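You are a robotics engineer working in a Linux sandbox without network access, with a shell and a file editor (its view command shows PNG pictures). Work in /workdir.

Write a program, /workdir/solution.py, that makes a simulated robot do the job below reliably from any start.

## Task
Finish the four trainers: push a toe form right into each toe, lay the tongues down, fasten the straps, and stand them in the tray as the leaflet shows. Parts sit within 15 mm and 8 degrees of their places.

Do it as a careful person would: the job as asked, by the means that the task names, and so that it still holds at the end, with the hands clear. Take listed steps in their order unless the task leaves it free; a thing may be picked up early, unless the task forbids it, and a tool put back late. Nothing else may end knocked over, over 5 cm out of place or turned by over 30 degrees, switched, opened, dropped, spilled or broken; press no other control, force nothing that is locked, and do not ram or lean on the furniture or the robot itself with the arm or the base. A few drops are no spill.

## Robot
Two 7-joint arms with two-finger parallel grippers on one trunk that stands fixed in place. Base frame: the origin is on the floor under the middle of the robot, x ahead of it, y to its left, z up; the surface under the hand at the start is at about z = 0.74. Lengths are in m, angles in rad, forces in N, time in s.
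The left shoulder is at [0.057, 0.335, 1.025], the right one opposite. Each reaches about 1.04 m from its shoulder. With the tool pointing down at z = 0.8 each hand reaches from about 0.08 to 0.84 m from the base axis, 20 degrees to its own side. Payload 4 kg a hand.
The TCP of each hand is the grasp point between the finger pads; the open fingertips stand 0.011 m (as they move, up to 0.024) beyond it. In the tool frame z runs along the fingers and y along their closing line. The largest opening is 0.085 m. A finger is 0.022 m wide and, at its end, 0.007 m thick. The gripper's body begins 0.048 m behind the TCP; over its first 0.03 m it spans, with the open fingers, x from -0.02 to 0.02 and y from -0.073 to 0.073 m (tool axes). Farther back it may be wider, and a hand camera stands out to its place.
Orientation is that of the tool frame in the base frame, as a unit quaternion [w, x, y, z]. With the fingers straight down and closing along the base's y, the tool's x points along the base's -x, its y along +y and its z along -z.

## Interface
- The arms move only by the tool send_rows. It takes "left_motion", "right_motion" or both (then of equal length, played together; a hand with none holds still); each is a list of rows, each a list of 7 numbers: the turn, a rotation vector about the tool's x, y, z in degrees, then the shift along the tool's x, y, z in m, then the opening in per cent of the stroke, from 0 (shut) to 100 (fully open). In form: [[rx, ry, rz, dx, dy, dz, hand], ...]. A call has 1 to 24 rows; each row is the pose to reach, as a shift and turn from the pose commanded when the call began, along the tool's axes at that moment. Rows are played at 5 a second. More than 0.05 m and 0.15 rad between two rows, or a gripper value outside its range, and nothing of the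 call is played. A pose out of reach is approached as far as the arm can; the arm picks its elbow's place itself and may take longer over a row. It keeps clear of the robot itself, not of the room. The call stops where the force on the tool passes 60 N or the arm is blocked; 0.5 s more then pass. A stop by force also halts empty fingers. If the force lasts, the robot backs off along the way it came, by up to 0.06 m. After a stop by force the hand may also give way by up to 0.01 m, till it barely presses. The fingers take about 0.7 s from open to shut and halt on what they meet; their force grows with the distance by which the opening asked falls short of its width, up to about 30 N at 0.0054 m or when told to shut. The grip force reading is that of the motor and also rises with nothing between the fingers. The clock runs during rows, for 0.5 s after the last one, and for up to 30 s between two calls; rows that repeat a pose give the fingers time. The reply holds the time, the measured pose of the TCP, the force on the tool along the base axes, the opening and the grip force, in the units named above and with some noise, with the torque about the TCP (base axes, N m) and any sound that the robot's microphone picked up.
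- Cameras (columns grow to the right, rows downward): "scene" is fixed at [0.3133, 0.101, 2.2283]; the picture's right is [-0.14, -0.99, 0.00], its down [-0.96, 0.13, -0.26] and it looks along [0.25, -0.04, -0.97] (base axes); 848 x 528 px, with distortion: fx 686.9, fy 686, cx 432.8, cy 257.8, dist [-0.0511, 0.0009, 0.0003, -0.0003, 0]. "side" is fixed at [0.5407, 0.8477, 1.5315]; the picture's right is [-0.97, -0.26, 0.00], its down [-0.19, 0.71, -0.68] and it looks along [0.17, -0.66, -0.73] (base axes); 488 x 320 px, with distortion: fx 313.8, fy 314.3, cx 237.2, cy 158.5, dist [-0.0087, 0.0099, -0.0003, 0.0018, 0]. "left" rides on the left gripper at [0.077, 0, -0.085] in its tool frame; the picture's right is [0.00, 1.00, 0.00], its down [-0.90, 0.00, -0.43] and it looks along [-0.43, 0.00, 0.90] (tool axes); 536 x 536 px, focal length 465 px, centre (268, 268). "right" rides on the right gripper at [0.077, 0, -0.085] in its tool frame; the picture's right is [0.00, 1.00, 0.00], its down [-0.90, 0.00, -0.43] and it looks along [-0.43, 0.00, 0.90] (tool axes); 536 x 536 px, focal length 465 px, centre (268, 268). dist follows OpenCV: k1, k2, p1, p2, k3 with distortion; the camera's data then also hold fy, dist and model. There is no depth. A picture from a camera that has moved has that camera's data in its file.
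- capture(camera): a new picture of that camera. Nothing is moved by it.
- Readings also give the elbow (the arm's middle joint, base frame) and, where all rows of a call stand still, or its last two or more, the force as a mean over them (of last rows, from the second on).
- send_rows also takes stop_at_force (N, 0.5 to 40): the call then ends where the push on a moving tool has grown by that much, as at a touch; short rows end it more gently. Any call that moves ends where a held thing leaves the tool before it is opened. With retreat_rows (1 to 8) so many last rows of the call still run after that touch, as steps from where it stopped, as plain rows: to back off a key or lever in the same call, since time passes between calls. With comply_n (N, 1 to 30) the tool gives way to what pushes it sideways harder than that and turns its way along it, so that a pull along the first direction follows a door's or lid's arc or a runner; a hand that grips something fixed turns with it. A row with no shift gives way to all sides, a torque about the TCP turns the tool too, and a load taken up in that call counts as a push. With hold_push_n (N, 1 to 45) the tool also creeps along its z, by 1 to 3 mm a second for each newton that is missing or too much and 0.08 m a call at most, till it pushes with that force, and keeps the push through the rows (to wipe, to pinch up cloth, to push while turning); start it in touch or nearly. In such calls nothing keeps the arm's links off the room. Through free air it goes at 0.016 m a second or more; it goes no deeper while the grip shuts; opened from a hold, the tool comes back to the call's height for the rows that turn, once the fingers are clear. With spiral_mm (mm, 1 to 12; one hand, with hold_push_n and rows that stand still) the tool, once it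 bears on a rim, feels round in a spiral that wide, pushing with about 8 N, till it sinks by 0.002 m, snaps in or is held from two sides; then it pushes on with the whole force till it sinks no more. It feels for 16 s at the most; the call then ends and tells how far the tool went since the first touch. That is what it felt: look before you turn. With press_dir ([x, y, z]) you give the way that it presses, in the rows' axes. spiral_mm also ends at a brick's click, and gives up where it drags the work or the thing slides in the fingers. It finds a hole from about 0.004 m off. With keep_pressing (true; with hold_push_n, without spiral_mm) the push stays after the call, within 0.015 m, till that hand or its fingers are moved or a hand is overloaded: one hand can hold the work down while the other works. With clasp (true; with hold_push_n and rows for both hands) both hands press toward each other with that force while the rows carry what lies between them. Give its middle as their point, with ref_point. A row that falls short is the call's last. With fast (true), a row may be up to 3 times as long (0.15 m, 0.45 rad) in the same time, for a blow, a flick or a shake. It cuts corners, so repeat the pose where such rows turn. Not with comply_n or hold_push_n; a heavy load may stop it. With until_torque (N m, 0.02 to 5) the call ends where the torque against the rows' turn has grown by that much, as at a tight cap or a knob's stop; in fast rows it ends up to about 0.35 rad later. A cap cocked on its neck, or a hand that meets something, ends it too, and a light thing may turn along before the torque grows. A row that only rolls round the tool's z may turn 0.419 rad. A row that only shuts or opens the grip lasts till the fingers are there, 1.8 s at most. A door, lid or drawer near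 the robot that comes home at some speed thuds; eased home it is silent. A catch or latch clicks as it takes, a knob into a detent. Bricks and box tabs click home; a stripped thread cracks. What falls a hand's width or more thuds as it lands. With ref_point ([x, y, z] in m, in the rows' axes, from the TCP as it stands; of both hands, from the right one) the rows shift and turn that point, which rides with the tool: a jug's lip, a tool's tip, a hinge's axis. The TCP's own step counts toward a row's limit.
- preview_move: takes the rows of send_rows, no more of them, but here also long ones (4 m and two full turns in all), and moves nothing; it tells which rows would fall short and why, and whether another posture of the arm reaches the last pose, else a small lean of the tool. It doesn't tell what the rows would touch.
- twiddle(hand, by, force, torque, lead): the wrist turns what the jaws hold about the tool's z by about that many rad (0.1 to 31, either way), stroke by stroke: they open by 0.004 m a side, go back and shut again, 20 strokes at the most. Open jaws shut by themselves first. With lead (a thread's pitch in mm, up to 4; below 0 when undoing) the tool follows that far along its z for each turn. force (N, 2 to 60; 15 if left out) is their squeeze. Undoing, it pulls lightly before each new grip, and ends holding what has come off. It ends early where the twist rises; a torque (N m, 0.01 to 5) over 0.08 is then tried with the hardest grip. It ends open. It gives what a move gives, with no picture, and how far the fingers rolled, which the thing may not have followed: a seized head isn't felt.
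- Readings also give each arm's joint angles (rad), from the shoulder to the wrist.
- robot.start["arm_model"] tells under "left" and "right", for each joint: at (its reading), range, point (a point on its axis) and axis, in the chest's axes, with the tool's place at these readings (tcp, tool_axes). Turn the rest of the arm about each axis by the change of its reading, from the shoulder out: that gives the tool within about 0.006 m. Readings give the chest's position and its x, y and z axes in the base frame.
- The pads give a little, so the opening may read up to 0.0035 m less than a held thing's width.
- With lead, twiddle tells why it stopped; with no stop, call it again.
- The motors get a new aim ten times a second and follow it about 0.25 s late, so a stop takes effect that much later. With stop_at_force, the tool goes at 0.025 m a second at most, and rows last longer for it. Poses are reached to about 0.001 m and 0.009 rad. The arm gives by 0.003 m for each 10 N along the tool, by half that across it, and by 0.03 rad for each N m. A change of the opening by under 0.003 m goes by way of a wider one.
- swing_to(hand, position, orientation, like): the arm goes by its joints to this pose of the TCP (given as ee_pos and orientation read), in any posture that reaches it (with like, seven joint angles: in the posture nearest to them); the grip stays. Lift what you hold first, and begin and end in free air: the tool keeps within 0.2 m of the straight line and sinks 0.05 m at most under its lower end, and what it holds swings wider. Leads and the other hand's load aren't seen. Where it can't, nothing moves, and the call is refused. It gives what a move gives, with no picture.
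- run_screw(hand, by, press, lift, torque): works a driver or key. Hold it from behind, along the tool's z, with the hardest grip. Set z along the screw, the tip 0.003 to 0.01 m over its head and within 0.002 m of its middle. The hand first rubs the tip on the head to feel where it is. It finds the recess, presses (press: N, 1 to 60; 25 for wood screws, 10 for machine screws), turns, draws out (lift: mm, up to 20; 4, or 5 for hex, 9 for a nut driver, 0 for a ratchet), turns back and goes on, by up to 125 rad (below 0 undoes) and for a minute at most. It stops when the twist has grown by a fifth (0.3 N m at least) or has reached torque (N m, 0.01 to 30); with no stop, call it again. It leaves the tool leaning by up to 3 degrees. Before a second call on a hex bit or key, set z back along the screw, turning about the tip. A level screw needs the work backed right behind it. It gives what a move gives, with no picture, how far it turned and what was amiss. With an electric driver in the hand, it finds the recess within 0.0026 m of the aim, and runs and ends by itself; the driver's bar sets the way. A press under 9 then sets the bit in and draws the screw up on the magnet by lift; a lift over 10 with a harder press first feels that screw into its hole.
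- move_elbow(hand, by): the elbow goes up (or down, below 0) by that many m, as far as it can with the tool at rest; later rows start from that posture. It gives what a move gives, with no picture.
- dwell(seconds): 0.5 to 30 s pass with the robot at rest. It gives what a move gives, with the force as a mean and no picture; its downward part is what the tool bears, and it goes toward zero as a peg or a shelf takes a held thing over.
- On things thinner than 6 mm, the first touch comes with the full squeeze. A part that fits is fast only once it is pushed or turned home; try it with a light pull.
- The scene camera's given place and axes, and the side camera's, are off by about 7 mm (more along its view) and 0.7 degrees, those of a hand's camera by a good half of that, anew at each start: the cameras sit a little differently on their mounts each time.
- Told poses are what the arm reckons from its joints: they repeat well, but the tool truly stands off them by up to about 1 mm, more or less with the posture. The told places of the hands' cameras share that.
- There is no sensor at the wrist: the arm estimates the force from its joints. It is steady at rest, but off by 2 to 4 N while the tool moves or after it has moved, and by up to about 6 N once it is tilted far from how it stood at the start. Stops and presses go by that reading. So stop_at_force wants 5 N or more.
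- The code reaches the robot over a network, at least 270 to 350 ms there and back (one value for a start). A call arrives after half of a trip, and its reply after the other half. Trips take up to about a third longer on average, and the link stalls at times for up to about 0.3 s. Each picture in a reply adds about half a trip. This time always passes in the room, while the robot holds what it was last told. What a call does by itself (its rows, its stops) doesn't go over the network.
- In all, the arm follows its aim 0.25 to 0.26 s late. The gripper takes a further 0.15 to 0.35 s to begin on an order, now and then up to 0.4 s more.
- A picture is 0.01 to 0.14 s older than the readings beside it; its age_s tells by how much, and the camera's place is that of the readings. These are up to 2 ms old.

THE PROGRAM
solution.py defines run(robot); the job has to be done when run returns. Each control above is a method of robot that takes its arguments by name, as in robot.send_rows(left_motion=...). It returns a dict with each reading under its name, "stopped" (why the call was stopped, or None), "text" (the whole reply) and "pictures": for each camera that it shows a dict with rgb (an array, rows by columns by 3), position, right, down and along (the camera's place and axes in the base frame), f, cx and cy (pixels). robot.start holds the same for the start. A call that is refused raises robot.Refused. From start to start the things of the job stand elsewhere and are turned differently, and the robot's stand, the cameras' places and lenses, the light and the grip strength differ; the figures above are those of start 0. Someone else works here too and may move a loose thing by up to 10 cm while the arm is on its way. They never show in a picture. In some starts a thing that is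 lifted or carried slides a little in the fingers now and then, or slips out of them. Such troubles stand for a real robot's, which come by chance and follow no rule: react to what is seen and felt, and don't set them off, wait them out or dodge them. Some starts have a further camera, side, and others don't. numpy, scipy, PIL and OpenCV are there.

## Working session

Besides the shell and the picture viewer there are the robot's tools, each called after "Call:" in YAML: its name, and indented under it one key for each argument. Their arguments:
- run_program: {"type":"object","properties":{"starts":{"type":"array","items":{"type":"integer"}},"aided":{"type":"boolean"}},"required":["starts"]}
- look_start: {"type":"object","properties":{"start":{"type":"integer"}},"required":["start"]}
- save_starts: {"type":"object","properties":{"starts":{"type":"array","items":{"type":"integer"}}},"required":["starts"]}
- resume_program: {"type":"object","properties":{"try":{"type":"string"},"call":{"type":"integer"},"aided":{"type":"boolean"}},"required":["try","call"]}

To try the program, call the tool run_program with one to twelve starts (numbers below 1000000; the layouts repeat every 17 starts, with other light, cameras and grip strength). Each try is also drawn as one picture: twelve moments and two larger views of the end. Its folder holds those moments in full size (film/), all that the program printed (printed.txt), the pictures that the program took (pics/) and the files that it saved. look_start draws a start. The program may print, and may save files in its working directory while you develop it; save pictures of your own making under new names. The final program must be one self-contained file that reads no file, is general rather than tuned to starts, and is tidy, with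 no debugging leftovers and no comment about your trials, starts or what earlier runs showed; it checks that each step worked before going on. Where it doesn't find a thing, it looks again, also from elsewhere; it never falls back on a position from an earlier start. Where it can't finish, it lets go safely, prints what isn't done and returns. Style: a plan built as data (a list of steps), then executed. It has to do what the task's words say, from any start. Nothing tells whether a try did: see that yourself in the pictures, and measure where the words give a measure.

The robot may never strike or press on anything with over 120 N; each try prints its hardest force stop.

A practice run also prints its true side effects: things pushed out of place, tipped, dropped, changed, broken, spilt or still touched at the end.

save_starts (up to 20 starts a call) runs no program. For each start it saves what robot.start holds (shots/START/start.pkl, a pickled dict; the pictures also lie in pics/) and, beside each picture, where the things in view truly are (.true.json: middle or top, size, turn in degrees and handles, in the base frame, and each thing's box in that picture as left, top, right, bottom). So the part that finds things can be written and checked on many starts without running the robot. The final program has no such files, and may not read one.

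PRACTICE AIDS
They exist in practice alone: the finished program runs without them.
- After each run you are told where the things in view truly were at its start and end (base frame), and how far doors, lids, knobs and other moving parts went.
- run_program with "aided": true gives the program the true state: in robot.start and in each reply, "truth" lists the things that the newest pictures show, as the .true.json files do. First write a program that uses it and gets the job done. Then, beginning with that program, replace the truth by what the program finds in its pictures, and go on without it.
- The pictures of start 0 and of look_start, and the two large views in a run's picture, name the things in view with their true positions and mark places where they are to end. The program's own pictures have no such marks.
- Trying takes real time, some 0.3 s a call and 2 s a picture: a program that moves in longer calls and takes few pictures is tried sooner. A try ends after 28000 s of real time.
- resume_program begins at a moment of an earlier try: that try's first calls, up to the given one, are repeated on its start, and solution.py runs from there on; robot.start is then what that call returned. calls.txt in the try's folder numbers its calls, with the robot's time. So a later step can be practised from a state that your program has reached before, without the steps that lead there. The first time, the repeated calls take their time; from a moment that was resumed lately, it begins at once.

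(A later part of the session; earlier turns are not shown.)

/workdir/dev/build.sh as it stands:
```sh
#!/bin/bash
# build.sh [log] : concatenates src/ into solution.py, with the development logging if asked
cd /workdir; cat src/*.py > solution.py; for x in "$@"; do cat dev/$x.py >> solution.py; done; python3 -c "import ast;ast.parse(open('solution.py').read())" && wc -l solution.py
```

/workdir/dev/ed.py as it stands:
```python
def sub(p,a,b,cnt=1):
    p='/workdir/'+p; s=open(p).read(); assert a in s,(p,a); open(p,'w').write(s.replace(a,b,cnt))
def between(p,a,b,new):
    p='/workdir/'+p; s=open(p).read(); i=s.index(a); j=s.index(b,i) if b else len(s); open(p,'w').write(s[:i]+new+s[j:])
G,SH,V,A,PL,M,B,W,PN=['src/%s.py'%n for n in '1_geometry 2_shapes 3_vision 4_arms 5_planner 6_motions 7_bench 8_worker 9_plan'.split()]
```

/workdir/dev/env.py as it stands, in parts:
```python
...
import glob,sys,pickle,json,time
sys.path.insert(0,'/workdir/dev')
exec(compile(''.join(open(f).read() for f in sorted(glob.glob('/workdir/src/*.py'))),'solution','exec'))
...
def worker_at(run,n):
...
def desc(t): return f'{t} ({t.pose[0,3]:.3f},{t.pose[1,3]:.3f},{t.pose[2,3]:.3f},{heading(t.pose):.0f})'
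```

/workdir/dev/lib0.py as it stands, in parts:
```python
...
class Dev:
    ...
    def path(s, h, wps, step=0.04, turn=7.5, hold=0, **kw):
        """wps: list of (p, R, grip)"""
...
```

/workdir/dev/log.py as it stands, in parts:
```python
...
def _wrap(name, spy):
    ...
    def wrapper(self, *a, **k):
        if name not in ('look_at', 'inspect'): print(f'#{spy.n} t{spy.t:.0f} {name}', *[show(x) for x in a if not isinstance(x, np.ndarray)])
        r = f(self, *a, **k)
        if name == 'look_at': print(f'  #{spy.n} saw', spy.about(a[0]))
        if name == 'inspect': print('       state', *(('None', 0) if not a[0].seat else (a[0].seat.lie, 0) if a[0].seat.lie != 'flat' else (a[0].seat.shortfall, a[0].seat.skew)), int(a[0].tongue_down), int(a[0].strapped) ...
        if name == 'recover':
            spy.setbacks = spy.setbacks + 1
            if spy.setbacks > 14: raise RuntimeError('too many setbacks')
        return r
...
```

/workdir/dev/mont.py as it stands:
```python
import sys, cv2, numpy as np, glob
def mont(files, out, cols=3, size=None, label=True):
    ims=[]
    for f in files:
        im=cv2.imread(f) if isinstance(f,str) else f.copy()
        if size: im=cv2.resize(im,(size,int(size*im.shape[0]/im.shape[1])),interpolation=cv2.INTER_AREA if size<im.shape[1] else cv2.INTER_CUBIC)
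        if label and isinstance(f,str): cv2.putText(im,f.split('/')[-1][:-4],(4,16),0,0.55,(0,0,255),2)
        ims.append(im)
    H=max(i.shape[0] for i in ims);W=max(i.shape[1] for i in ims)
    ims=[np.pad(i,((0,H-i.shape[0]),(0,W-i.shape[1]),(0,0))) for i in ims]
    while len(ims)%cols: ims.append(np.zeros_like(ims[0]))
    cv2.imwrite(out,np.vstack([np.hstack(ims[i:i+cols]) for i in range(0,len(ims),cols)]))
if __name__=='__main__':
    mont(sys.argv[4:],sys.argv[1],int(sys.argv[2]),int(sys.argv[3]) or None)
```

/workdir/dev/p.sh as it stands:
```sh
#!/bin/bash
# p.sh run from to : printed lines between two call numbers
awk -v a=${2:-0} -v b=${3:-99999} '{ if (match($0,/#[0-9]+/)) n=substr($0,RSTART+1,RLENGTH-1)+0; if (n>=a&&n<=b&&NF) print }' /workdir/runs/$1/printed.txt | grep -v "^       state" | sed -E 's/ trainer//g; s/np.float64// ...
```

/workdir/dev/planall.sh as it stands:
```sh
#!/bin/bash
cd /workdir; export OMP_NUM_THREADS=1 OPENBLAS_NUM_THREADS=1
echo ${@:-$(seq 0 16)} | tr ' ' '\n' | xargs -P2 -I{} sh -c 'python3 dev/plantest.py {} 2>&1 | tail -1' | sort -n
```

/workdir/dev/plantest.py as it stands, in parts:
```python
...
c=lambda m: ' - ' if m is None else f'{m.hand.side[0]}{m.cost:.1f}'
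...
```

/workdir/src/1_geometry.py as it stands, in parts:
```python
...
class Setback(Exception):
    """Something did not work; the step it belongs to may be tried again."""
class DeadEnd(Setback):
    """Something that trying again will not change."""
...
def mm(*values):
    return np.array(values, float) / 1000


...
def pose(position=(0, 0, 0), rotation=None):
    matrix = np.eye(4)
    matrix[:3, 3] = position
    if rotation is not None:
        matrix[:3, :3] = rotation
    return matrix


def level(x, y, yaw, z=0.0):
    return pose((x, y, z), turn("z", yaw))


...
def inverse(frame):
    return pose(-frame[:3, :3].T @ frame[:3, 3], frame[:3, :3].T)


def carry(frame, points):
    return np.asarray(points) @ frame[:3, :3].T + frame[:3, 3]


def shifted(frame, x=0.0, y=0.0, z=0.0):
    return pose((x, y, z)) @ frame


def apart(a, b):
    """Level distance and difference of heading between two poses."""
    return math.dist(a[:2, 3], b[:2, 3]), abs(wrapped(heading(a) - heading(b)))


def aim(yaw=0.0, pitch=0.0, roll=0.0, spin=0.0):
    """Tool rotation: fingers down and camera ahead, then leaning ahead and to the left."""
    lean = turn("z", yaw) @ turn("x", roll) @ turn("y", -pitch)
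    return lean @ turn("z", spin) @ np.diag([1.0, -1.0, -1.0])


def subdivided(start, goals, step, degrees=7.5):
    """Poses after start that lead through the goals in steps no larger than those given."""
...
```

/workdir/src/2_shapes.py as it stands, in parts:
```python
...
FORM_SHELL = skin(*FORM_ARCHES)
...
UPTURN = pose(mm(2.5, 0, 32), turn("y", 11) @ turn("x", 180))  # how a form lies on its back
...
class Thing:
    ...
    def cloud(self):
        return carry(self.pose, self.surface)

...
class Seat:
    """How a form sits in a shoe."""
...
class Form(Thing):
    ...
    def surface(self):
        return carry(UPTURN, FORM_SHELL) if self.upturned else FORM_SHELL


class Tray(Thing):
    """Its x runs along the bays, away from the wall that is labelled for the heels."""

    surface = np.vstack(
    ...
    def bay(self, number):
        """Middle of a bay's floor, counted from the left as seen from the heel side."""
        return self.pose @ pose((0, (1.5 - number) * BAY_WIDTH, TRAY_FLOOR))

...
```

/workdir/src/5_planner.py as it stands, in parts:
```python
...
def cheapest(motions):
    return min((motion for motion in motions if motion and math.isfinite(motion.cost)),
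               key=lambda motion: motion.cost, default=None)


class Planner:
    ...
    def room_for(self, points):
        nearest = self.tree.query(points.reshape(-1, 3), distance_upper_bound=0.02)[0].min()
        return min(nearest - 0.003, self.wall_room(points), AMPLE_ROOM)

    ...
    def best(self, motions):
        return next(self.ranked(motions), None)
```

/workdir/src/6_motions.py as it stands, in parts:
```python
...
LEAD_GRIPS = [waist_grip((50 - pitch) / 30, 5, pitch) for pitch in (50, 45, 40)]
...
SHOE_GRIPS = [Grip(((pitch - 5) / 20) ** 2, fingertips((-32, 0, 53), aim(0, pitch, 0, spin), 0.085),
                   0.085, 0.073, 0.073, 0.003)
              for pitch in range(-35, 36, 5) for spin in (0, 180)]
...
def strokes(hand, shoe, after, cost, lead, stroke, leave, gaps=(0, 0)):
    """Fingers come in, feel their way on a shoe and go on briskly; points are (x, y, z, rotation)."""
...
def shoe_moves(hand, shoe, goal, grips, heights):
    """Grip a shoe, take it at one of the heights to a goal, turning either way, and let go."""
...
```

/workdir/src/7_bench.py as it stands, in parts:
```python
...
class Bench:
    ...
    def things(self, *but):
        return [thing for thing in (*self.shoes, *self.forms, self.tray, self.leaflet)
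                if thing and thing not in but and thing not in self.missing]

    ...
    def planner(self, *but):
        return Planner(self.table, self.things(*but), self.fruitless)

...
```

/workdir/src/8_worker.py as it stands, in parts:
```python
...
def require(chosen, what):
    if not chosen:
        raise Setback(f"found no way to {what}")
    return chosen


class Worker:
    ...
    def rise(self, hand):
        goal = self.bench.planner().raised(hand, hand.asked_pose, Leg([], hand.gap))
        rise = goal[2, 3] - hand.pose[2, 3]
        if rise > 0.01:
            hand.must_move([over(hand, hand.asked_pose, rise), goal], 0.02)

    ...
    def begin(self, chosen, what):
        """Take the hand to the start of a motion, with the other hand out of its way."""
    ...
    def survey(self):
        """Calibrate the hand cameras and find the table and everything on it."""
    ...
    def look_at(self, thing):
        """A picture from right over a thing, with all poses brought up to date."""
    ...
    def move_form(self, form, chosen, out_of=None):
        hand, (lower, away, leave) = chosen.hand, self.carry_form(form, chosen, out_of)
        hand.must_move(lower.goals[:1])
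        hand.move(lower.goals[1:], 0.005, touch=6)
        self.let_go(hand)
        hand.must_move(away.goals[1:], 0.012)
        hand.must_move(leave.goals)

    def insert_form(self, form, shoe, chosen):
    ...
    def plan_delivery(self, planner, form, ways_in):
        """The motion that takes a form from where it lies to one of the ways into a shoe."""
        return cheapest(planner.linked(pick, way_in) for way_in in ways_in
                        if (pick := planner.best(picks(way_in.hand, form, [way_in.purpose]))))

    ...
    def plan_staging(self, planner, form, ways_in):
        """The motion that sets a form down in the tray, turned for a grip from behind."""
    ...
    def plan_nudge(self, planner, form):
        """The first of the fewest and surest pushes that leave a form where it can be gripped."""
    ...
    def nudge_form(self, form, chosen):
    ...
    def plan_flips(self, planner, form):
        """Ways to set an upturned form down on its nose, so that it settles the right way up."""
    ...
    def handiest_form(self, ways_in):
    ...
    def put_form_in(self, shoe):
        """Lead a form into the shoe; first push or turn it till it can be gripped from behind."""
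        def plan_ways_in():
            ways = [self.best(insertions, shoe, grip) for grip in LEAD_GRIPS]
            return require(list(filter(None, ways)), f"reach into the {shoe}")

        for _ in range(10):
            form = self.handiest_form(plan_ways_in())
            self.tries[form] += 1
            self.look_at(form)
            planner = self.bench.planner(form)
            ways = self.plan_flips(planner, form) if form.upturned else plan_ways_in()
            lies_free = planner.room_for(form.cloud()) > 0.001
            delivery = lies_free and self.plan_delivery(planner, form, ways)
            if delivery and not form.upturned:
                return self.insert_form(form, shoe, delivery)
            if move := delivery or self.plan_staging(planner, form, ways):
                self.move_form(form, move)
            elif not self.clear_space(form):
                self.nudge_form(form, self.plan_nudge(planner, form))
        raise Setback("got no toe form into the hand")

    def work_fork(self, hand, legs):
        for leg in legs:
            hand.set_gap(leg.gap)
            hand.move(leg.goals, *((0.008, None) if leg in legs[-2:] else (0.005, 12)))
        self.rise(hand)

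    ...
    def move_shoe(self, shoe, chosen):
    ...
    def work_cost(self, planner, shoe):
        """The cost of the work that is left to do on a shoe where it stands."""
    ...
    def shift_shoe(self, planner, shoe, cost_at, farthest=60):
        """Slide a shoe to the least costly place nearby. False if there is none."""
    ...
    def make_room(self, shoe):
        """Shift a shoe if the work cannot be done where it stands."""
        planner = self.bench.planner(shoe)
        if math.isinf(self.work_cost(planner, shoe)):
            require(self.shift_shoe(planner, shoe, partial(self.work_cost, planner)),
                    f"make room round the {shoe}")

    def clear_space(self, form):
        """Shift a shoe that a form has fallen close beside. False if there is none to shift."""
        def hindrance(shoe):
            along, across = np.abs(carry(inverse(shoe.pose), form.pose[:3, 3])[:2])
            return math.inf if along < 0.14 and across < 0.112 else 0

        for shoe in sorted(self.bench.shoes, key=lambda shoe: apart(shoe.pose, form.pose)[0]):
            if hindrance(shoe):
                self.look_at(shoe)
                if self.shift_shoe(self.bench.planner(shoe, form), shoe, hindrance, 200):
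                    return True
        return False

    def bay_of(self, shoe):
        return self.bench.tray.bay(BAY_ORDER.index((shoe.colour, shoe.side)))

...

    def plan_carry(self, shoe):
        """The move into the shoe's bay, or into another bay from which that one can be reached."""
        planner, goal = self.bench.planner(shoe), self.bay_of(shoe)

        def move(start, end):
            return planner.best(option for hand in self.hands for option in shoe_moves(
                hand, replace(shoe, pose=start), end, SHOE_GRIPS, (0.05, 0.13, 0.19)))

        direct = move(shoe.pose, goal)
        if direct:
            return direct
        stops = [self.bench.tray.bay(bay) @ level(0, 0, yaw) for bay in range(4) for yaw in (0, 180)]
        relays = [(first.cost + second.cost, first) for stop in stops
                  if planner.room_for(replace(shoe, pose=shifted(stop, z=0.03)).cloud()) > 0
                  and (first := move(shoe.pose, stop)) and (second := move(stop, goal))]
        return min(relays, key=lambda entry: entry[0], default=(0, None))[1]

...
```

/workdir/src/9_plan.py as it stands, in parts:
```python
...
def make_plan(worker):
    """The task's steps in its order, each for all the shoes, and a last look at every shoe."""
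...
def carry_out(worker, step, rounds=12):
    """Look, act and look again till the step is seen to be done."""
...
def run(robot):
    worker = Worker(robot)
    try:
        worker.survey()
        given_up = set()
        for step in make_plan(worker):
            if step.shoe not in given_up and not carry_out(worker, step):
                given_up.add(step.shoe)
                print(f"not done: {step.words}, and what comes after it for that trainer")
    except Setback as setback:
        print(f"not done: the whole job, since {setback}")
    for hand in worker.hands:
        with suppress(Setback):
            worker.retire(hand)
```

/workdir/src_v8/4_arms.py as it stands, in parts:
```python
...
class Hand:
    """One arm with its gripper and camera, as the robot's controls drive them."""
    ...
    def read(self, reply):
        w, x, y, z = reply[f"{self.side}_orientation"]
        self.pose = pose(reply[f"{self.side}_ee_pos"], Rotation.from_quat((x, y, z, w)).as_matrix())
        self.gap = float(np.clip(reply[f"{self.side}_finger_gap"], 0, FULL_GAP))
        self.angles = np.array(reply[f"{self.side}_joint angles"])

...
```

```bash
cd /workdir && python3 dev/s.py 034 128 134; python3 dev/s.py 031 128; dev/p.sh 034_start134 280 380 | cut -c1-220 | head -60
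```

```text
== 128 REF:swing_to it found no way there; nothing #23 REF:swing_to it found no way there; nothing #25 
  #30 I:br D P LEFT#59 ~ ~ (-45,-2,72 t93 y-84)srolled/0 X D [left hand nohold] ~ ?f X D LEFT#120 [left hand nohold] ~ ?f X D LEFT#165 ~ [left hand was stopped on its way] back LEFT#168 ?f Tip (-27,0,52 t138 y171)srolled/0 U (-23,-1,34 t166 y176)srolled/0 X D [left hand nohold] ~ ?f X D [left hand nohold] ~ ?f X [noway reach into blue right] Tip (-22,-1,34 t166 y176)srolled/0 U = X [noway reach into blue right] ND 
  #340 I:gl N...x3 P (-7,0,57 t18 y-1)s50/0 U (26,2,42 t1 y0)s24/2 U (52,-1,43 t1 y1)s1/-2 
  #422 I:bl N D P LEFT#461 ~ t ~ t X D ~ 
  #489 I:bl P (-9,1,57 t17 y0)s50/3 U (17,2,42 t2 y5)s33/-1 U (51,0,43 t1 y1)s1/-1 
  #537 I:gr N D D P LEFT#593 ~ ~ t 
  #605 I:gr ?f [no toe form is left on table] ND (52,-1,43 t1 y1)s0/-1 T T St t St Mgl Mbl t 
  END 747 calls 1615.1 s; cpu 82
== 134 Mgl 
  #41 I:gl P LEFT#50 ~ [right hand was stopped on its way] ~ ?f 
  #58 I:gl D P LEFT#82 ~ [right hand was stopped on its way] ?f 
  #90 I:gl P (-11,1,58 t19 y0)s51/2 U (18,2,42 t2 y2)s31/1 U (50,-0,43 t1 y1)s3/0 
  #140 I:br D ~ t ~ P LEFT#173 (-2,-2,54 t15 y-1)s43/-4 U (2,-6,48 t13 y-1)s46/-9 S (45,-0,43 t1 y-5)s5/3 S (50,2,43 t1 y-5)s1/3 
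  #216 I:bl D D P LEFT#265 (-8,1,57 t18 y-1)s50/-1 U (29,2,42 t1 y1)s21/2 U (51,-0,43 t1 y0)s2/0 
  #296 I:gr (50,-0,43 t1 y1) Mgl Mgr [noway reach into green right] Mgr 
  #345 I:gr Mgr [noway reach into green right] Mgr 
  #377 I:gr D t P LEFT#410 (-11,-2,57 t19 y-1)s51/-2 U (20,-3,42 t2 y-5)s29/0 U (51,-0,43 t1 y0)s2/-1 T T t T T St t St...x3 Mgr t Mgr Mgl Mgl Mbl Mbr 
  END 681 calls 1623.0 s; cpu 90
== 128 REF:swing_to it found no way there; nothing #23 REF:swing_to it found no way there; nothing #25 
  #30 I:br D D P ~ t (-8,-0,82 t63 y1)sUP/0 E t (-7,1,82 t62 y2)sUP/0 Tip (-12,-1,58 t19 y0)s56/-5 H t (-12,-2,58 t17 y-1)s55/-6 H (-10,-1,57 t17 y-1)s53/-5 U (26,-2,42 t1 y0)s24/-1 U (50,2,43 t1 y-2)s1/2 
  #149 I:bl N P ~ LEFT#178 (-11,-4,51 t19 y-1)s61/-9 H (20,2,42 t2 y-1)s31/3 U (51,-1,43 t1 y1)s2/-1 
  #207 I:gr N D D P ~ t (-8,-1,81 t60 y-1)sUP/0 E t (-10,-1,81 t59 y-2)sUP/0 Tip (-11,-2,57 t18 y-1)s52/-2 U (41,-1,43 t1 y14)s9/-8 S (50,-1,43 t1 y13)s1/-9 U (53,-2,43 t2 y13)s-1/-9 S = U (52,-1,43 t2 y13)s-1/-8 S = U (52,-2,43 t1 y11)s-1/-9 S = U (52,-1,43 t2 y11)s-2/-7 ND 
  #398 I:gl N D D P ~ t (-6,1,79 t53 y0)sUP/0 E (-23,7,51 t19 y2)s71/11 H t (-23,6,51 t19 y-1)s71/11 H (-22,6,51 t19 y-2)s70/13 U = H (20,3,42 t2 y9)s30/-2 U (50,-2,43 t1 y5)s1/-6 U (50,-2,43 t1 y4)s2/-3 T...x3 St...x3 t St...x8 Mgl [noway move green left]...x12 ND Mbr t Mbl t 
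  END 819 calls 2190.9 s; cpu 174
 #283 saw blue left (0.655,0.367,7) err(1.1,-0.4,0.9) T/S [61.2, 86.2] form [29. 2. 42.] t1 y1
#283 t708 stroke blue left form_pushes 12 Seat(shortfall=(21.0), skew=(2.0), lie='flat')
 #289 TRUE MOVE blue left [0.654 0.367 0.793] -> [0.664 0.368 0.793] yaw -84.0 tilt 0
 #289 TRUE MOVE toe form0 [0.683 0.372 0.782] -> [0.715 0.373 0.783] yaw -84.0 tilt 1
 #293 saw blue left (0.666,0.368,6) err(1.5,-0.2,0.1) T/S [61.2, 86.3] form [51. -0. 43.] t1 y0
 #296 saw green right (0.651,-0.215,-6) err(-0.9,1.3,0.3) T/S [60.0, 86.0]
#296 t739 put_form_in green right
 #298 saw form (0.699,-0.297,3) err(-1.0,2.0,1.1)
 #300 saw green left (0.651,-0.370,-1) err(-0.1,0.1,0.2) T/S [60.5, 86.4] form [50. -0. 43.] t1 y1
#300 t746 move_shoe green left [right cost 5.2 at [ 0.617 -0.369 0.864] yaw -1 tilt 10 roll 0]
 #306 TRUE MOVE toe form2 [ 0.701 -0.372 0.783] -> [ 0.701 -0.372 0.79 ] yaw -90.0 tilt 1
 #307 TRUE MOVE toe form2 [ 0.701 -0.372 0.79 ] -> [ 0.901 -0.372 0.79 ] yaw -90.0 tilt 1
 #308 TRUE MOVE toe form2 [ 0.901 -0.372 0.79 ] -> [ 0.901 -0.372 0.783] yaw -90.0 tilt 1
 #313 saw green left (0.851,-0.370,-1) err(-0.3,1.2,0.4) T/S [60.4, 86.6] form [50. -0. 43.] t1 y1
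 #315 saw form (0.698,-0.297,3) err(-1.5,1.9,1.1)
 #317 saw green right (0.651,-0.215,-6) err(-0.9,1.3,0.3) T/S [60.0, 86.0]
#317 t780 move_shoe green right [right cost 5.4 at [ 0.617 -0.211 0.864] yaw -6 tilt 10 roll 0]
 #324 TRUE MOVE toe form3 [ 0.7 -0.299 0.76 ] -> [ 0.7 -0.305 0.76 ] yaw -93.0 tilt 0
 #330 saw green right (0.851,-0.259,-3) err(0.2,0.7,-0.5) T/S [60.0, 86.3]
toe form in the green right: found no way to reach into the green right
#330 t807 recover
 #332 saw green right (0.850,-0.259,-3) err(-0.8,0.8,-0.5) T/S [60.0, 86.3]
#332 t809 move_shoe green right [right cost 5.1 at [ 0.816 -0.257 0.864] yaw -3 tilt 10 roll 0]
 #345 saw green right (0.691,-0.212,-4) err(-0.8,1.6,0.4) T/S [59.9, 86.4]
#345 t841 put_form_in green right
 #347 saw form (0.699,-0.304,-3) err(-1.2,0.6,-0.2)
 #349 saw green right (0.691,-0.212,-4) err(-0.8,2.1,0.4) T/S [59.9, 86.4]
#349 t848 move_shoe green right [right cost 2.7 at [ 0.658 -0.21 0.864] yaw -4 tilt 5 roll 0]
 #362 saw green right (0.792,-0.196,-4) err(-0.4,0.6,-0.2) T/S [59.9, 86.5]
toe form in the green right: found no way to reach into the green right
#362 t875 recover
 #364 saw green right (0.792,-0.196,-4) err(0.2,1.2,0.3) T/S [59.9, 86.5]
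#364 t877 move_shoe green right [right cost 3.0 at [ 0.759 -0.194 0.864] yaw -4 tilt 5 roll 0]
 #377 saw green right (0.692,-0.209,-2) err(-0.8,0.8,0.2) T/S [59.9, 86.6]
#377 t906 put_form_in green right
 #379 saw form (0.699,-0.304,-3) err(-1.1,0.9,0.4)
#379 t910 move_form form [right cost 17.8 at [ 0.71 -0.308 0.825] yaw -4 tilt 13 roll -8]
```

```bash
cd /workdir && grep -n "move_shoe" -B3 -A8 runs/031_start128/printed.txt | cut -c1-220 | head -50; sed -n 1,12p runs/034_start128/printed.txt | cut -c1-250
```

```text
242-  #697 saw green left trainer (0.729,-0.375,-18) err(0.1,-0.5,0.3) z0.740 tilt0 T/S [-0.0, -0.0] form [51. -1. 43.] t1 y4
243-       state 2.0 -3.0 1 1
244-  #700 saw tray (0.637,0.068,-0) err(-3.6,-0.6,-0.2) z0.740 tilt0
245:#700 t1887 move_shoe green left trainer None
246-green left trainer in its bay: found no way to move the green left trainer
247-#700 t1887 recover
248-  #703 saw green left trainer (0.729,-0.375,-18) err(-0.1,-1.2,0.3) z0.740 tilt0 T/S [-0.0, -0.0] form [51. -1. 43.] t1 y4
249-       state 2.0 -3.0 1 1
250-  #706 saw tray (0.637,0.067,-0) err(-3.6,-1.6,-0.2) z0.740 tilt0
251:#706 t1904 move_shoe green left trainer None
252-green left trainer in its bay: found no way to move the green left trainer
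253-#706 t1904 recover
254-  #709 saw green left trainer (0.729,-0.375,-18) err(-0.1,-1.4,0.3) z0.740 tilt0 T/S [-0.0, -0.0] form [51. -1. 43.] t1 y4
255-       state 2.0 -3.0 1 1
256-  #712 saw tray (0.638,0.068,-0) err(-2.6,-0.6,-0.2) z0.740 tilt0
257:#712 t1921 move_shoe green left trainer None
258-green left trainer in its bay: found no way to move the green left trainer
259-#712 t1921 recover
260-  #715 saw green left trainer (0.729,-0.375,-17) err(0.5,-1.2,0.5) z0.740 tilt0 T/S [-0.0, -0.0] form [51. -1. 43.] t1 y4
261-       state 2.0 -3.0 1 1
262-  #718 saw tray (0.638,0.068,-0) err(-2.6,-0.9,-0.1) z0.740 tilt0
263:#718 t1938 move_shoe green left trainer None
264-green left trainer in its bay: found no way to move the green left trainer
265-#718 t1938 recover
266-  #721 saw green left trainer (0.729,-0.375,-18) err(-0.0,-1.0,-0.0) z0.740 tilt0 T/S [-0.0, -0.0] form [51. -1. 43.] t1 y4
267-       state 2.0 -3.0 1 1
268-  #724 saw tray (0.638,0.069,-0) err(-2.6,-0.4,-0.1) z0.740 tilt0
269:#724 t1954 move_shoe green left trainer None
270-green left trainer in its bay: found no way to move the green left trainer
271-#724 t1954 recover
272-  #727 saw green left trainer (0.729,-0.374,-17) err(0.2,-0.4,0.5) z0.740 tilt0 T/S [-0.0, -0.0] form [51. -1. 43.] t1 y4
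273-       state 2.0 -3.0 1 1
274-  #730 saw tray (0.637,0.069,0) err(-3.6,-0.4,0.0) z0.740 tilt0
275:#730 t1971 move_shoe green left trainer None
276-green left trainer in its bay: found no way to move the green left trainer
277-#730 t1971 recover
278-  #733 saw green left trainer (0.729,-0.375,-18) err(0.1,-0.7,0.2) z0.740 tilt0 T/S [-0.0, -0.0] form [51. -1. 43.] t1 y4
279-       state 2.0 -3.0 1 1
280-  #736 saw tray (0.637,0.068,-0) err(-3.6,-1.1,-0.1) z0.740 tilt0
281:#736 t1988 move_shoe green left trainer None
282-green left trainer in its bay: found no way to move the green left trainer
283-#736 t1988 recover
284-  #739 saw green left trainer (0.730,-0.375,-18) err(0.6,-0.9,0.2) z0.740 tilt0 T/S [-0.0, -0.0] form [51. -1. 43.] t1 y4
285-       state 2.0 -3.0 1 1
286-  #742 saw tray (0.638,0.068,0) err(-3.1,-1.4,0.0) z0.740 tilt0
287:#742 t2005 move_shoe green left trainer None
288-green left trainer in its bay: found no way to move the green left trainer
289-#742 t2005 recover
290-  #745 saw green left trainer (0.729,-0.375,-18) err(0.4,-1.4,0.2) z0.740 tilt0 T/S [-0.0, -0.0] form [51. -1. 43.] t1 y4
291-       state 2.0 -3.0 1 1
#22 t59 read_label
   #23 REFUSED swing_to it found no way there; nothing moved
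   #25 REFUSED swing_to it found no way there; nothing moved
  #30 saw blue right trainer (0.643,0.607,66) err(-1.4,0.1,-0.3) z0.740 tilt0 T/S [60.0, 86.0]
       state None 0 0 0
#30 t92 put_form_in blue right trainer
  #32 saw form (0.893,0.552,169) err(-1.9,-0.8,-1.0) z0.740 tilt0
#32 t96 move_form form [left cost 17.8 at [0.888 0.552 0.828] yaw -13 tilt 30 roll -4]
  #48 saw form (0.636,0.119,30) err(-1.8,-0.5,0.2) z0.745 tilt0
#48 t140 insert_form form blue right trainer [left cost 6.9 at [0.633 0.116 0.833] yaw 30 tilt 50 roll 0]
   #59 send_rows stopped in row 1 (left hand): the held thing left the tool; the commanded pose is now the measured one [-0.7, -1.7, 1.4]
      INHAND #59 t165 insert_form:1782 l [0.636 0.593 0.884] g38.4 F[-0.7, -1.7, 1.4] inhand [ 40.  -4. -44.] dtilt 38 dyaw -88
```

```bash
cd /workdir && cat > /tmp/t.py <<'EOF'
import sys; sys.path.insert(0,'/workdir/dev')
from env import *
W,B,d=worker_at('031_start128',700)
print([desc(t) for t in B.things()])
for s in B.shoes:
    t=time.time(); m=W.plan_carry(s); print(s,s.tongue_down,s.strapped,m and m.cost, W.work_cost(B.planner(s),replace(s,seat=Seat(0))),time.time()-t)
EOF
python3 /tmp/t.py
```

```text
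['blue left trainer (0.675,0.363,0.740,-2)', 'blue right trainer (0.669,0.657,0.740,59)', 'green right trainer (0.687,-0.202,0.740,4)', 'green left trainer (0.729,-0.375,0.740,-18)', 'tray (0.639,0.068,0.740,-0)', 'leaflet (0.932,0.129,0.740,-7)']
blue left trainer True True 0.5080727347416906 0.4018765526482508 0.07019543647766113
blue right trainer True True 1.5230153821558179 0.46664838020881694 0.09053826332092285
green right trainer False False 0.5222418124857414 0.4047164271660669 0.12285184860229492
green left trainer True True 1.970486717174584 0.41198013865701605 0.2619669437408447
```

```bash
cd /workdir && cat > /tmp/e.py <<'EOF'
exec(open('/workdir/dev/ed.py').read())
between(W,'        def plan_ways_in():','    def work_fork','''        def plan_ways_in():
            return list(filter(None, (self.best(insertions, shoe, grip) for grip in LEAD_GRIPS)))

        first_ways = require(plan_ways_in(), f"reach into the {shoe}")
        for _ in range(10):
            form = self.handiest_form(first_ways)
            self.tries[form] += 1
            self.look_at(form)
            planner = self.bench.planner(form)
            ways = self.plan_flips(planner, form) if form.upturned else plan_ways_in()
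            lies_free = planner.room_for(form.cloud()) > 0.001
            delivery = lies_free and self.plan_delivery(planner, form, ways)
            if delivery and not form.upturned:
                return self.insert_form(form, shoe, delivery)
            if move := delivery or self.plan_staging(planner, form, ways or first_ways):
                self.move_form(form, move)
                self.make_room(shoe)
            elif not self.clear_space(form):
                self.nudge_form(form, self.plan_nudge(planner, form))
        raise Setback("got no toe form into the hand")

''')
between(W,'    def clear_space(self, form):','    def bay_of','''    def clear_space(self, form):
        """Shift a shoe that a form has fallen close beside. False if there is none to shift."""
        def hindrance(shoe):
            return math.inf if form.crowds(shoe.pose) else 0

        for shoe in sorted(self.bench.shoes, key=lambda shoe: apart(shoe.pose, form.pose)[0]):
            if hindrance(shoe):
                self.look_at(shoe)
                if self.shift_shoe(self.bench.planner(shoe, form), shoe, hindrance, 200):
                    return True
        return False

''')
between(W,'    def plan_carry(self, shoe):',None,'''    def plan_carry(self, planner, shoe):
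        """The move into the shoe's bay, or into another bay from which that one can be reached."""
        def move(start, end):
            return planner.best(option for hand in self.hands for option in shoe_moves(
                hand, replace(shoe, pose=start), end, SHOE_GRIPS, (0.05, 0.13, 0.19)))

        goal = self.bay_of(shoe)
        stops = [self.bench.tray.bay(bay) @ level(0, 0, yaw) for bay in range(4) for yaw in (0, 180)]
        return move(shoe.pose, goal) or cheapest(
            replace(first, cost=first.cost + second.cost) for stop in stops
            if planner.room_for(replace(shoe, pose=shifted(stop, z=0.03)).cloud()) > 0
            and (first := move(shoe.pose, stop)) and (second := move(stop, goal)))

    def put_in_tray(self, shoe):
        def onward_cost(there):
            return getattr(self.plan_carry(planner, there), "cost", math.inf)

        self.look_at(self.bench.tray)
        if any(form.crowds(self.bay_of(shoe)) for form in self.bench.forms):
            raise DeadEnd("a toe form lies in the way")
        planner = self.bench.planner(shoe)
        if chosen := self.plan_carry(planner, shoe):
            self.move_shoe(shoe, chosen)
        elif not self.shift_shoe(planner, shoe, onward_cost):
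            raise DeadEnd("found no way to the bay")

''')
sub(SH,'''        return carry(UPTURN, FORM_SHELL) if self.upturned else FORM_SHELL
''','''        return carry(UPTURN, FORM_SHELL) if self.upturned else FORM_SHELL

    def crowds(self, frame):
        """Whether a shoe in that pose would leave no room for the fingers beside this form."""
        return bool(np.all(np.abs(carry(inverse(frame), self.pose[:3, 3])[:2]) < mm(140, 112)))
''')
EOF
python3 /tmp/e.py; grep -H "INHAND.*move_shoe" runs/0{19,26,28,31,32,34}_*/printed.txt | sed 's/printed.txt: *INHAND//; s/runs.//' | cut -c1-170; for s in 019_start100 019_start107 019_start12 026_start121 026_start124 028_start121 028_start124 031_start124 031_start131 031_start134 034_start124 034_start131 034_start134 034_start136; do echo $s $(grep -c "^#.* move_shoe .*cost" runs/$s/printed.txt); done
```

```text
019_start12/ #383 t895 move_shoe:1689 r [ 0.611 -0.417  0.829] g8.5 F[-1.2, 1.5, -0.1] inhand [ -1. -10.  -1.] dtilt -0 dyaw -3
019_start12/ #384 t897 move_shoe:1689 r [ 0.613 -0.344  0.828] g8.5 F[-0.9, -0.8, -1.1] inhand [-0. -9.  9.] dtilt 17 dyaw -2
026_start120/ #128 t348 move_shoe:1720 l [0.719 0.612 0.828] g8.3 F[0.7, 2.0, -2.9] inhand [-0. -6. -1.] dtilt -0 dyaw -1
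031_start134/ #802 t2060 move_shoe:1828 l [0.631 0.366 0.929] g72.7 F[1.3, -1.0, -3.7] inhand [ 1. -1. -5.] dtilt 7 dyaw -1
034_start124/ #515 t1210 move_shoe:2023 r [ 0.677 -0.368  0.904] g0.0 F[0.7, 1.5, 2.0] inhand [ -16.    3. -100.] dtilt -0 dyaw -2
034_start124/ #586 t1366 move_shoe:2023 l [0.682 0.368 0.844] g62.5 F[0.9, 0.8, 0.4] inhand [-16.  -1. -41.] dtilt -0 dyaw -1
034_start124/ #603 t1397 move_shoe:2023 l [0.665 0.239 0.844] g73.3 F[0.5, 0.8, -4.1] inhand [-1. -0. -5.] dtilt -0 dyaw 0
034_start131/ #36 t111 move_shoe:2023 r [ 0.611 -0.416  0.829] g8.0 F[0.7, -2.2, 3.8] inhand [-1. -9. -1.] dtilt -0 dyaw -3
034_start131/ #37 t113 move_shoe:2023 r [ 0.612 -0.343  0.828] g8.0 F[1.4, -3.1, 0.7] inhand [-1. -7.  9.] dtilt 16 dyaw -2
019_start100 1
019_start107 0
019_start12 1
026_start121 0
026_start124 0
028_start121 0
028_start124 11
031_start124 3
031_start131 0
031_start134 5
034_start124 6
034_start131 2
034_start134 12
034_start136 4
```

```bash
cd /workdir && cat > dev/x6.py <<'EOF'


# ================= experiment: recoveries of the real program after deliberate releases and skews =================
import random as _rd
def _run(spy):
    W = Worker(spy); B = W.bench; W.survey(); rng = _rd.Random(int(1e6 * B.tray.pose[0, 3])); budget = [4]
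    must = Hand.must_move
    def must_move(hand, goals, step=0.03, touch=None):
        if step == 0.041 and isinstance(hand.load, Form) and budget[0] and not hand.load.upturned and hand.grip.width != 0.03:
            F = goals[-1] @ hand.load.pose
            if rng.random() < (0.7 if F[2, 2] < 0.8 else 0.15):
                budget[0] -= 1; path = subdivided(hand.asked_pose, goals, step)
                k = rng.randrange(max(4, int(0.4 * len(path))), len(path) - 1); hand.move(path[:k - 3], step); part = (path + [path[-1]] * 3)[k - 3:k + 3]
                rows = [np.r_[Rotation.from_matrix(c[:3, :3]).as_rotvec(degrees=True), c[:3, 3], 53 if i < 1 else 70].tolist() for i, c in enumerate(inverse(hand.asked_pose) @ np.array(part))]
                hand.read(spy.send_rows(**{hand.side + '_motion': rows})); hand.asked_pose = hand.pose
                hand.read(spy.send_rows(**{hand.side + '_motion': [[0] * 6 + [70]] * 4})); hand.asked_pose = hand.pose
                print('INJECTED', k, len(path), [(t['centre'], t['tilt']) for t in spy.truth if t['name'] == 'toe form' and math.dist(t['centre'][:2], hand.pose[:2, 3]) < 0.2])
                raise Setback('released on purpose')
        return must(hand, goals, step, touch)
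    Hand.must_move = must_move
    def skew(shoe, side):
        def at(x, y, z): return (x, y, z, aim(0, 8, 0.8 * y))
        fam = lambda hand, s: [strokes(hand, s, s, 0, [at(-32, 0, 125)], [at(-32, 0, 54), at(-25, 0, 54), at(-7, 0, 54), at(-7, 21 * side, 54), at(-26, 21 * side, 54)], [at(-32, 0, 54), at(-32, 0, 125)], (0.021, 0.021))]
        hand, (lead, stroke, away, _) = W.begin(W.best(fam, shoe), 'steer'); hand.must_move(lead)
        for g in stroke: hand.move([g], 0.005, touch=10)
        hand.move(away, 0.01); W.rise(hand); print('SKEWED')
    for n, step in enumerate(make_plan(W)[:4]):
        if not carry_out(W, step): print('not done', step.words)
        elif n in (1, 2):
            with suppress(Setback): skew(step.shoe, rng.choice((1, -1)))
            if not carry_out(W, step): print('not done', step.words)
EOF
sed -i 's/if spy.setbacks > 14/if spy.setbacks > 24/' dev/log.py; dev/planall.sh 3 12 2>&1 | tail -12 | cut -c1-250; dev/build.sh log x6
```

```text
AttributeError: 'FakeRobot' object has no attribute 'swing_to'
AttributeError: 'FakeRobot' object has no attribute 'swing_to'
2360 solution.py
```

```bash
cd /workdir && cat dev/planall.sh dev/plantest.py; sed -i 's/W.plan_carry(\(\w*\))/W.plan_carry(B.planner(\1),\1)/' dev/plantest.py
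```

```text
#!/bin/bash
cd /workdir; export OMP_NUM_THREADS=1 OPENBLAS_NUM_THREADS=1
echo ${@:-$(seq 0 16)} | tr ' ' '\n' | xargs -P2 -I{} sh -c 'python3 dev/plantest.py {} 2>&1 | tail -1' | sort -n
import sys; sys.path.insert(0,'/workdir/dev')
from env import *
c=lambda m: ' - ' if m is None else f'{m.hand.side[0]}{m.cost:.1f}'
def fake(W,o):
    B=W.bench; W.look_at=lambda t:None
    rows=lambda m:len(subdivided(m.legs[2].goals[-1],m.legs[3].goals+m.legs[4].goals,0.04))
    h=lambda m:round(1000*(max(g[2,3] for g in m.legs[3].goals)-m.legs[1].goals[0][2,3]))
    def ins(f,s,m): o.append('I'+c(m)+f'[{rows(m)}r h{h(m)}]'); B.forms.remove(f)
    def down(f,m): o.append('D'+c(m)+f'[g{m.purpose[0].cost:.1f} {rows(m)}r h{h(m)}]'); B.forms.remove(f); P=m.legs[5].goals[-1]@inverse(m.purpose[0].tool); B.forms.append(Form(level(*P[:2,3],heading(P@UPTURN if P[2,2]<0.5 else P),0.745),f.upturned and P[2,2]>0.5))
    def nudge(f,m):
        require(m,'nudge'); o.append('N'+c(m)+f'({wrapped(heading(m.purpose)-heading(f.pose)):.0f},{(m.purpose-f.pose)[0,3]*1000:+.0f},{(m.purpose-f.pose)[1,3]*1000:+.0f})'); f.pose=m.purpose
    def mv(sh,m): o.append('M'+c(m)+f'[{m.purpose[0].width*1000:.0f},{apart(sh.pose,m.purpose[1])[0]*1000:.0f},h{(m.legs[3].goals[0][2,3]-m.legs[1].goals[0][2,3])*1000:.0f}]'); sh.pose=m.purpose[1]
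    W.insert_form,W.move_form,W.nudge_form,W.move_shoe=ins,down,nudge,mv
if __name__=='__main__':
  for a in sys.argv[1:]:
    if '@' in a:
        W,B,d=worker_at('028_start'+a.split('@')[0],int(a.split('@')[1])); shoes=B.shoes
    else:
        s=int(a); R,shoes,forms,tray,table=layout(s); W=Worker(R); B=W.bench; B.table,B.shoes,B.forms,B.tray=table,shoes,forms,tray
        B.leaflet=Leaflet(pickle.load(open('/workdir/dev/leaflets.pkl','rb'))[s]); B.leaflet.pose[0,3]=max(B.leaflet.pose[0,3],0.915)
    o=[]; t0=time.process_time(); fake(W,o)
    plan=make_plan(W)
    for st in plan[4-len(B.forms):4]:
      try: W.fill(st.shoe); o.append('|')
      except Setback as e: o.append('FAIL '+str(e)+str([desc(f) for f in B.forms]))
    print(a,' '.join(o),f'{time.process_time()-t0:.0f}s',flush=True)
```

```bash
cd /workdir && sed -i "s/h{h(m)}\]'); B.forms.remove(f)$/h{h(m)}]'); B.forms.remove(f); s.seat=Seat(0)/" dev/plantest.py && time dev/planall.sh 2>&1 | cut -c1-250
```

```text
0 Il8.3[15r h185] | Nr0.4(-15,-22,+5) Nr1.0(54,+39,+33) Dr21.7[g0.8 17r h57] Dl9.1[g0.0 20r h41] Ir7.8[23r h198] | Dl12.4[g0.2 21r h57] Il6.8[17r h198] | Nr0.3(0,-29,+9) Dr7.0[g0.2 9r h57] Ir6.0[18r h198] | 28s
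1 Ml1.5[73,40,h8] Dl12.9[g1.2 17r h73] Il6.6[21r h150] | Ir6.3[19r h203] | Nr0.6(-18,-17,+5) Nr0.8(0,+9,+29) Nr7.4(-15,+17,-15) Ir6.3[17r h187] | Nl2.7(30,-26,-13) Dl8.1[g0.8 9r h57] Il7.8[16r h198] | 21s
2 Ir6.4[18r h203] | Dl10.9[g0.4 20r h73] Il7.6[24r h198] | Nr3.6(-31,+53,-24) Ir5.9[18r h187] | Nl1.0(-42,+34,-21) Dl18.6[g0.4 12r h57] Dl9.1[g0.0 20r h41] Il6.6[16r h196] | 20s
3 Dl22.3[g1.2 18r h57] Dl10.5[g0.0 28r h41] Il7.1[20r h173] | Dr16.8[g1.2 21r h73] Ir9.1[23r h182] | Nl0.5(30,-24,-17) Il5.6[17r h187] | Nr0.5(-18,-17,+6) Ir7.1[17r h201] | 19s
4 Dl14.6[g1.7 22r h89] Il6.7[21r h138] | Nr0.8(-30,-26,+14) Dr9.4[g0.4 15r h57] Ir7.3[20r h182] | Nr1.4(0,-15,+26) Dr25.1[g2.2 19r h57] Dr10.3[g0.4 20r h41] Ir7.1[16r h198] | Nl2.1(-30,+26,-13) Dl23.7[g2.6 12r h57] Dl9.5[g0.0 20r h41] Il7.7[16r h198]
5 Nr0.4(-30,-26,+14) Dr9.3[g0.4 11r h57] Ir6.0[17r h150] | Il6.2[18r h203] | Nr0.7(0,-59,+38) Dr17.1[g2.0 20r h137] Ir7.5[16r h198] | Nl0.6(18,-17,-6) Nl0.4(0,-28,-10) Dl8.7[g0.9 11r h57] Il7.3[16r h198] | 19s
6 Ml1.5[73,25,h8] Nl2.0(-42,+35,-21) Dl22.7[g1.2 18r h73] Dl10.9[g0.0 20r h41] Il9.7[21r h182] | Ir8.7[16r h185] | Nr3.5(-54,-37,+35) Ir6.3[17r h203] | Nl0.6(18,-17,-5) Nl0.5(0,-29,-9) Dl9.3[g1.2 9r h57] Il6.4[16r h198] | 21s
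7 Ir6.8[18r h201] | Il7.1[18r h203] | Nr0.7(18,+13,+12) Dr22.0[g0.8 18r h57] Dl9.0[g0.0 20r h41] Ir9.1[16r h214] | Nl2.9(-42,+35,-20) Dl20.8[g1.2 16r h57] Dl10.6[g0.0 22r h41] Il9.7[17r h214] | 18s
8 Dl20.4[g0.4 18r h57] Dl11.5[g0.0 26r h41] Il6.0[22r h138] | Ir5.5[16r h203] | Nl1.9(46,-63,-23) Il6.4[17r h187] | Nr1.3(-18,-17,+6) Nr6.8(0,-24,-66) Ir10.3[17r h201] | 14s
9 Dl17.7[g0.9 23r h73] Il6.5[24r h150] | Nr0.4(54,+39,+33) Dr20.1[g0.8 11r h57] Dl9.1[g0.0 20r h41] Ir7.0[19r h180] | Nl0.3(30,-27,-10) Il7.2[17r h201] | Nr0.7(42,+36,+18) Dr21.3[g0.4 18r h57] Dl8.5[g0.0 20r h41] Ir6.3[15r h197] | 27s
10 Ml2.1[73,25,h8] Dl21.7[g0.8 19r h73] Dl10.8[g0.0 26r h41] Il6.0[20r h138] | Dr22.4[g0.8 18r h73] Dl10.7[g0.0 24r h41] Ir8.1[23r h198] | Nr0.6(-30,-27,+10) Dr8.8[g0.8 11r h57] Ir6.4[16r h198] | Nl0.6(30,-26,-13) Il11.0[15r h201] | 28s
11 Nr0.4(42,+29,+27) Dr19.7[g0.4 12r h57] Dl9.2[g0.0 20r h41] Ir6.8[19r h172] | Dl12.0[g2.0 12r h57] Il7.8[19r h182] | Nr0.6(30,-27,-11) Ir5.6[18r h203] | Nl0.7(42,-35,-20) Il5.9[17r h187] | 20s
12 Mr6.5[8,60,h0] Nr0.6(42,-33,-23) Ir6.3[16r h201] | Dl16.3[g0.4 24r h73] Il7.2[21r h166] | Nr0.4(30,-28,-9) Dr10.2[g0.2 19r h73] Ir6.5[19r h198] | Nl0.5(30,-27,-11) Il6.9[17r h203] | 21s
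13 Dl21.1[g0.4 19r h73] Dl10.9[g0.0 28r h41] Il8.6[22r h182] | Dr21.6[g0.8 14r h57] Dl13.7[g0.2 24r h41] Ir8.4[24r h182] | Nr3.4(-22,-31,+28) Dr16.9[g1.8 20r h153] Ir7.3[15r h198] | Nl2.7(-42,+35,-21) Dl21.4[g1.2 13r h57] Dl9.9[g0.0 20r h41] Il9.5[18
14 Dl16.7[g2.4 16r h57] Il7.5[22r h182] | Mr2.8[73,30,h8] Nr0.4(-18,-16,+6) Ir5.0[17r h203] | Nl1.8(30,+9,+28) Dl21.8[g0.8 21r h89] Dl9.3[g0.0 24r h41] Il6.1[17r h198] | Nr3.8(54,+46,+22) Dr21.4[g0.8 16r h57] Dl7.9[g0.0 20r h41] Ir6.5[15r h196] | 27s
15 Mr3.8[73,30,h8] Ir5.5[17r h187] | Dl15.8[g0.9 24r h73] Il7.9[17r h143] | Dl21.2[g0.8 20r h57] Dr9.5[g0.0 20r h41] Il8.9[17r h229] | Ir5.3[17r h203] | 20s
16 Dl21.4[g4.2 21r h137] Il7.8[22r h150] | Nr2.0(-30,-21,+20) Ir7.5[18r h201] | Nr7.5(-46,-6,+67) Dr22.0[g0.8 21r h57] Dl9.6[g0.0 24r h41] Ir8.3[17r h198] | Nl0.5(-42,+31,-25) Dl19.7[g0.8 11r h57] Dl9.7[g0.0 20r h41] Il7.8[18r h198] | 21s
real	3m26.346s
user	6m30.238s
sys	0m1.662s
```

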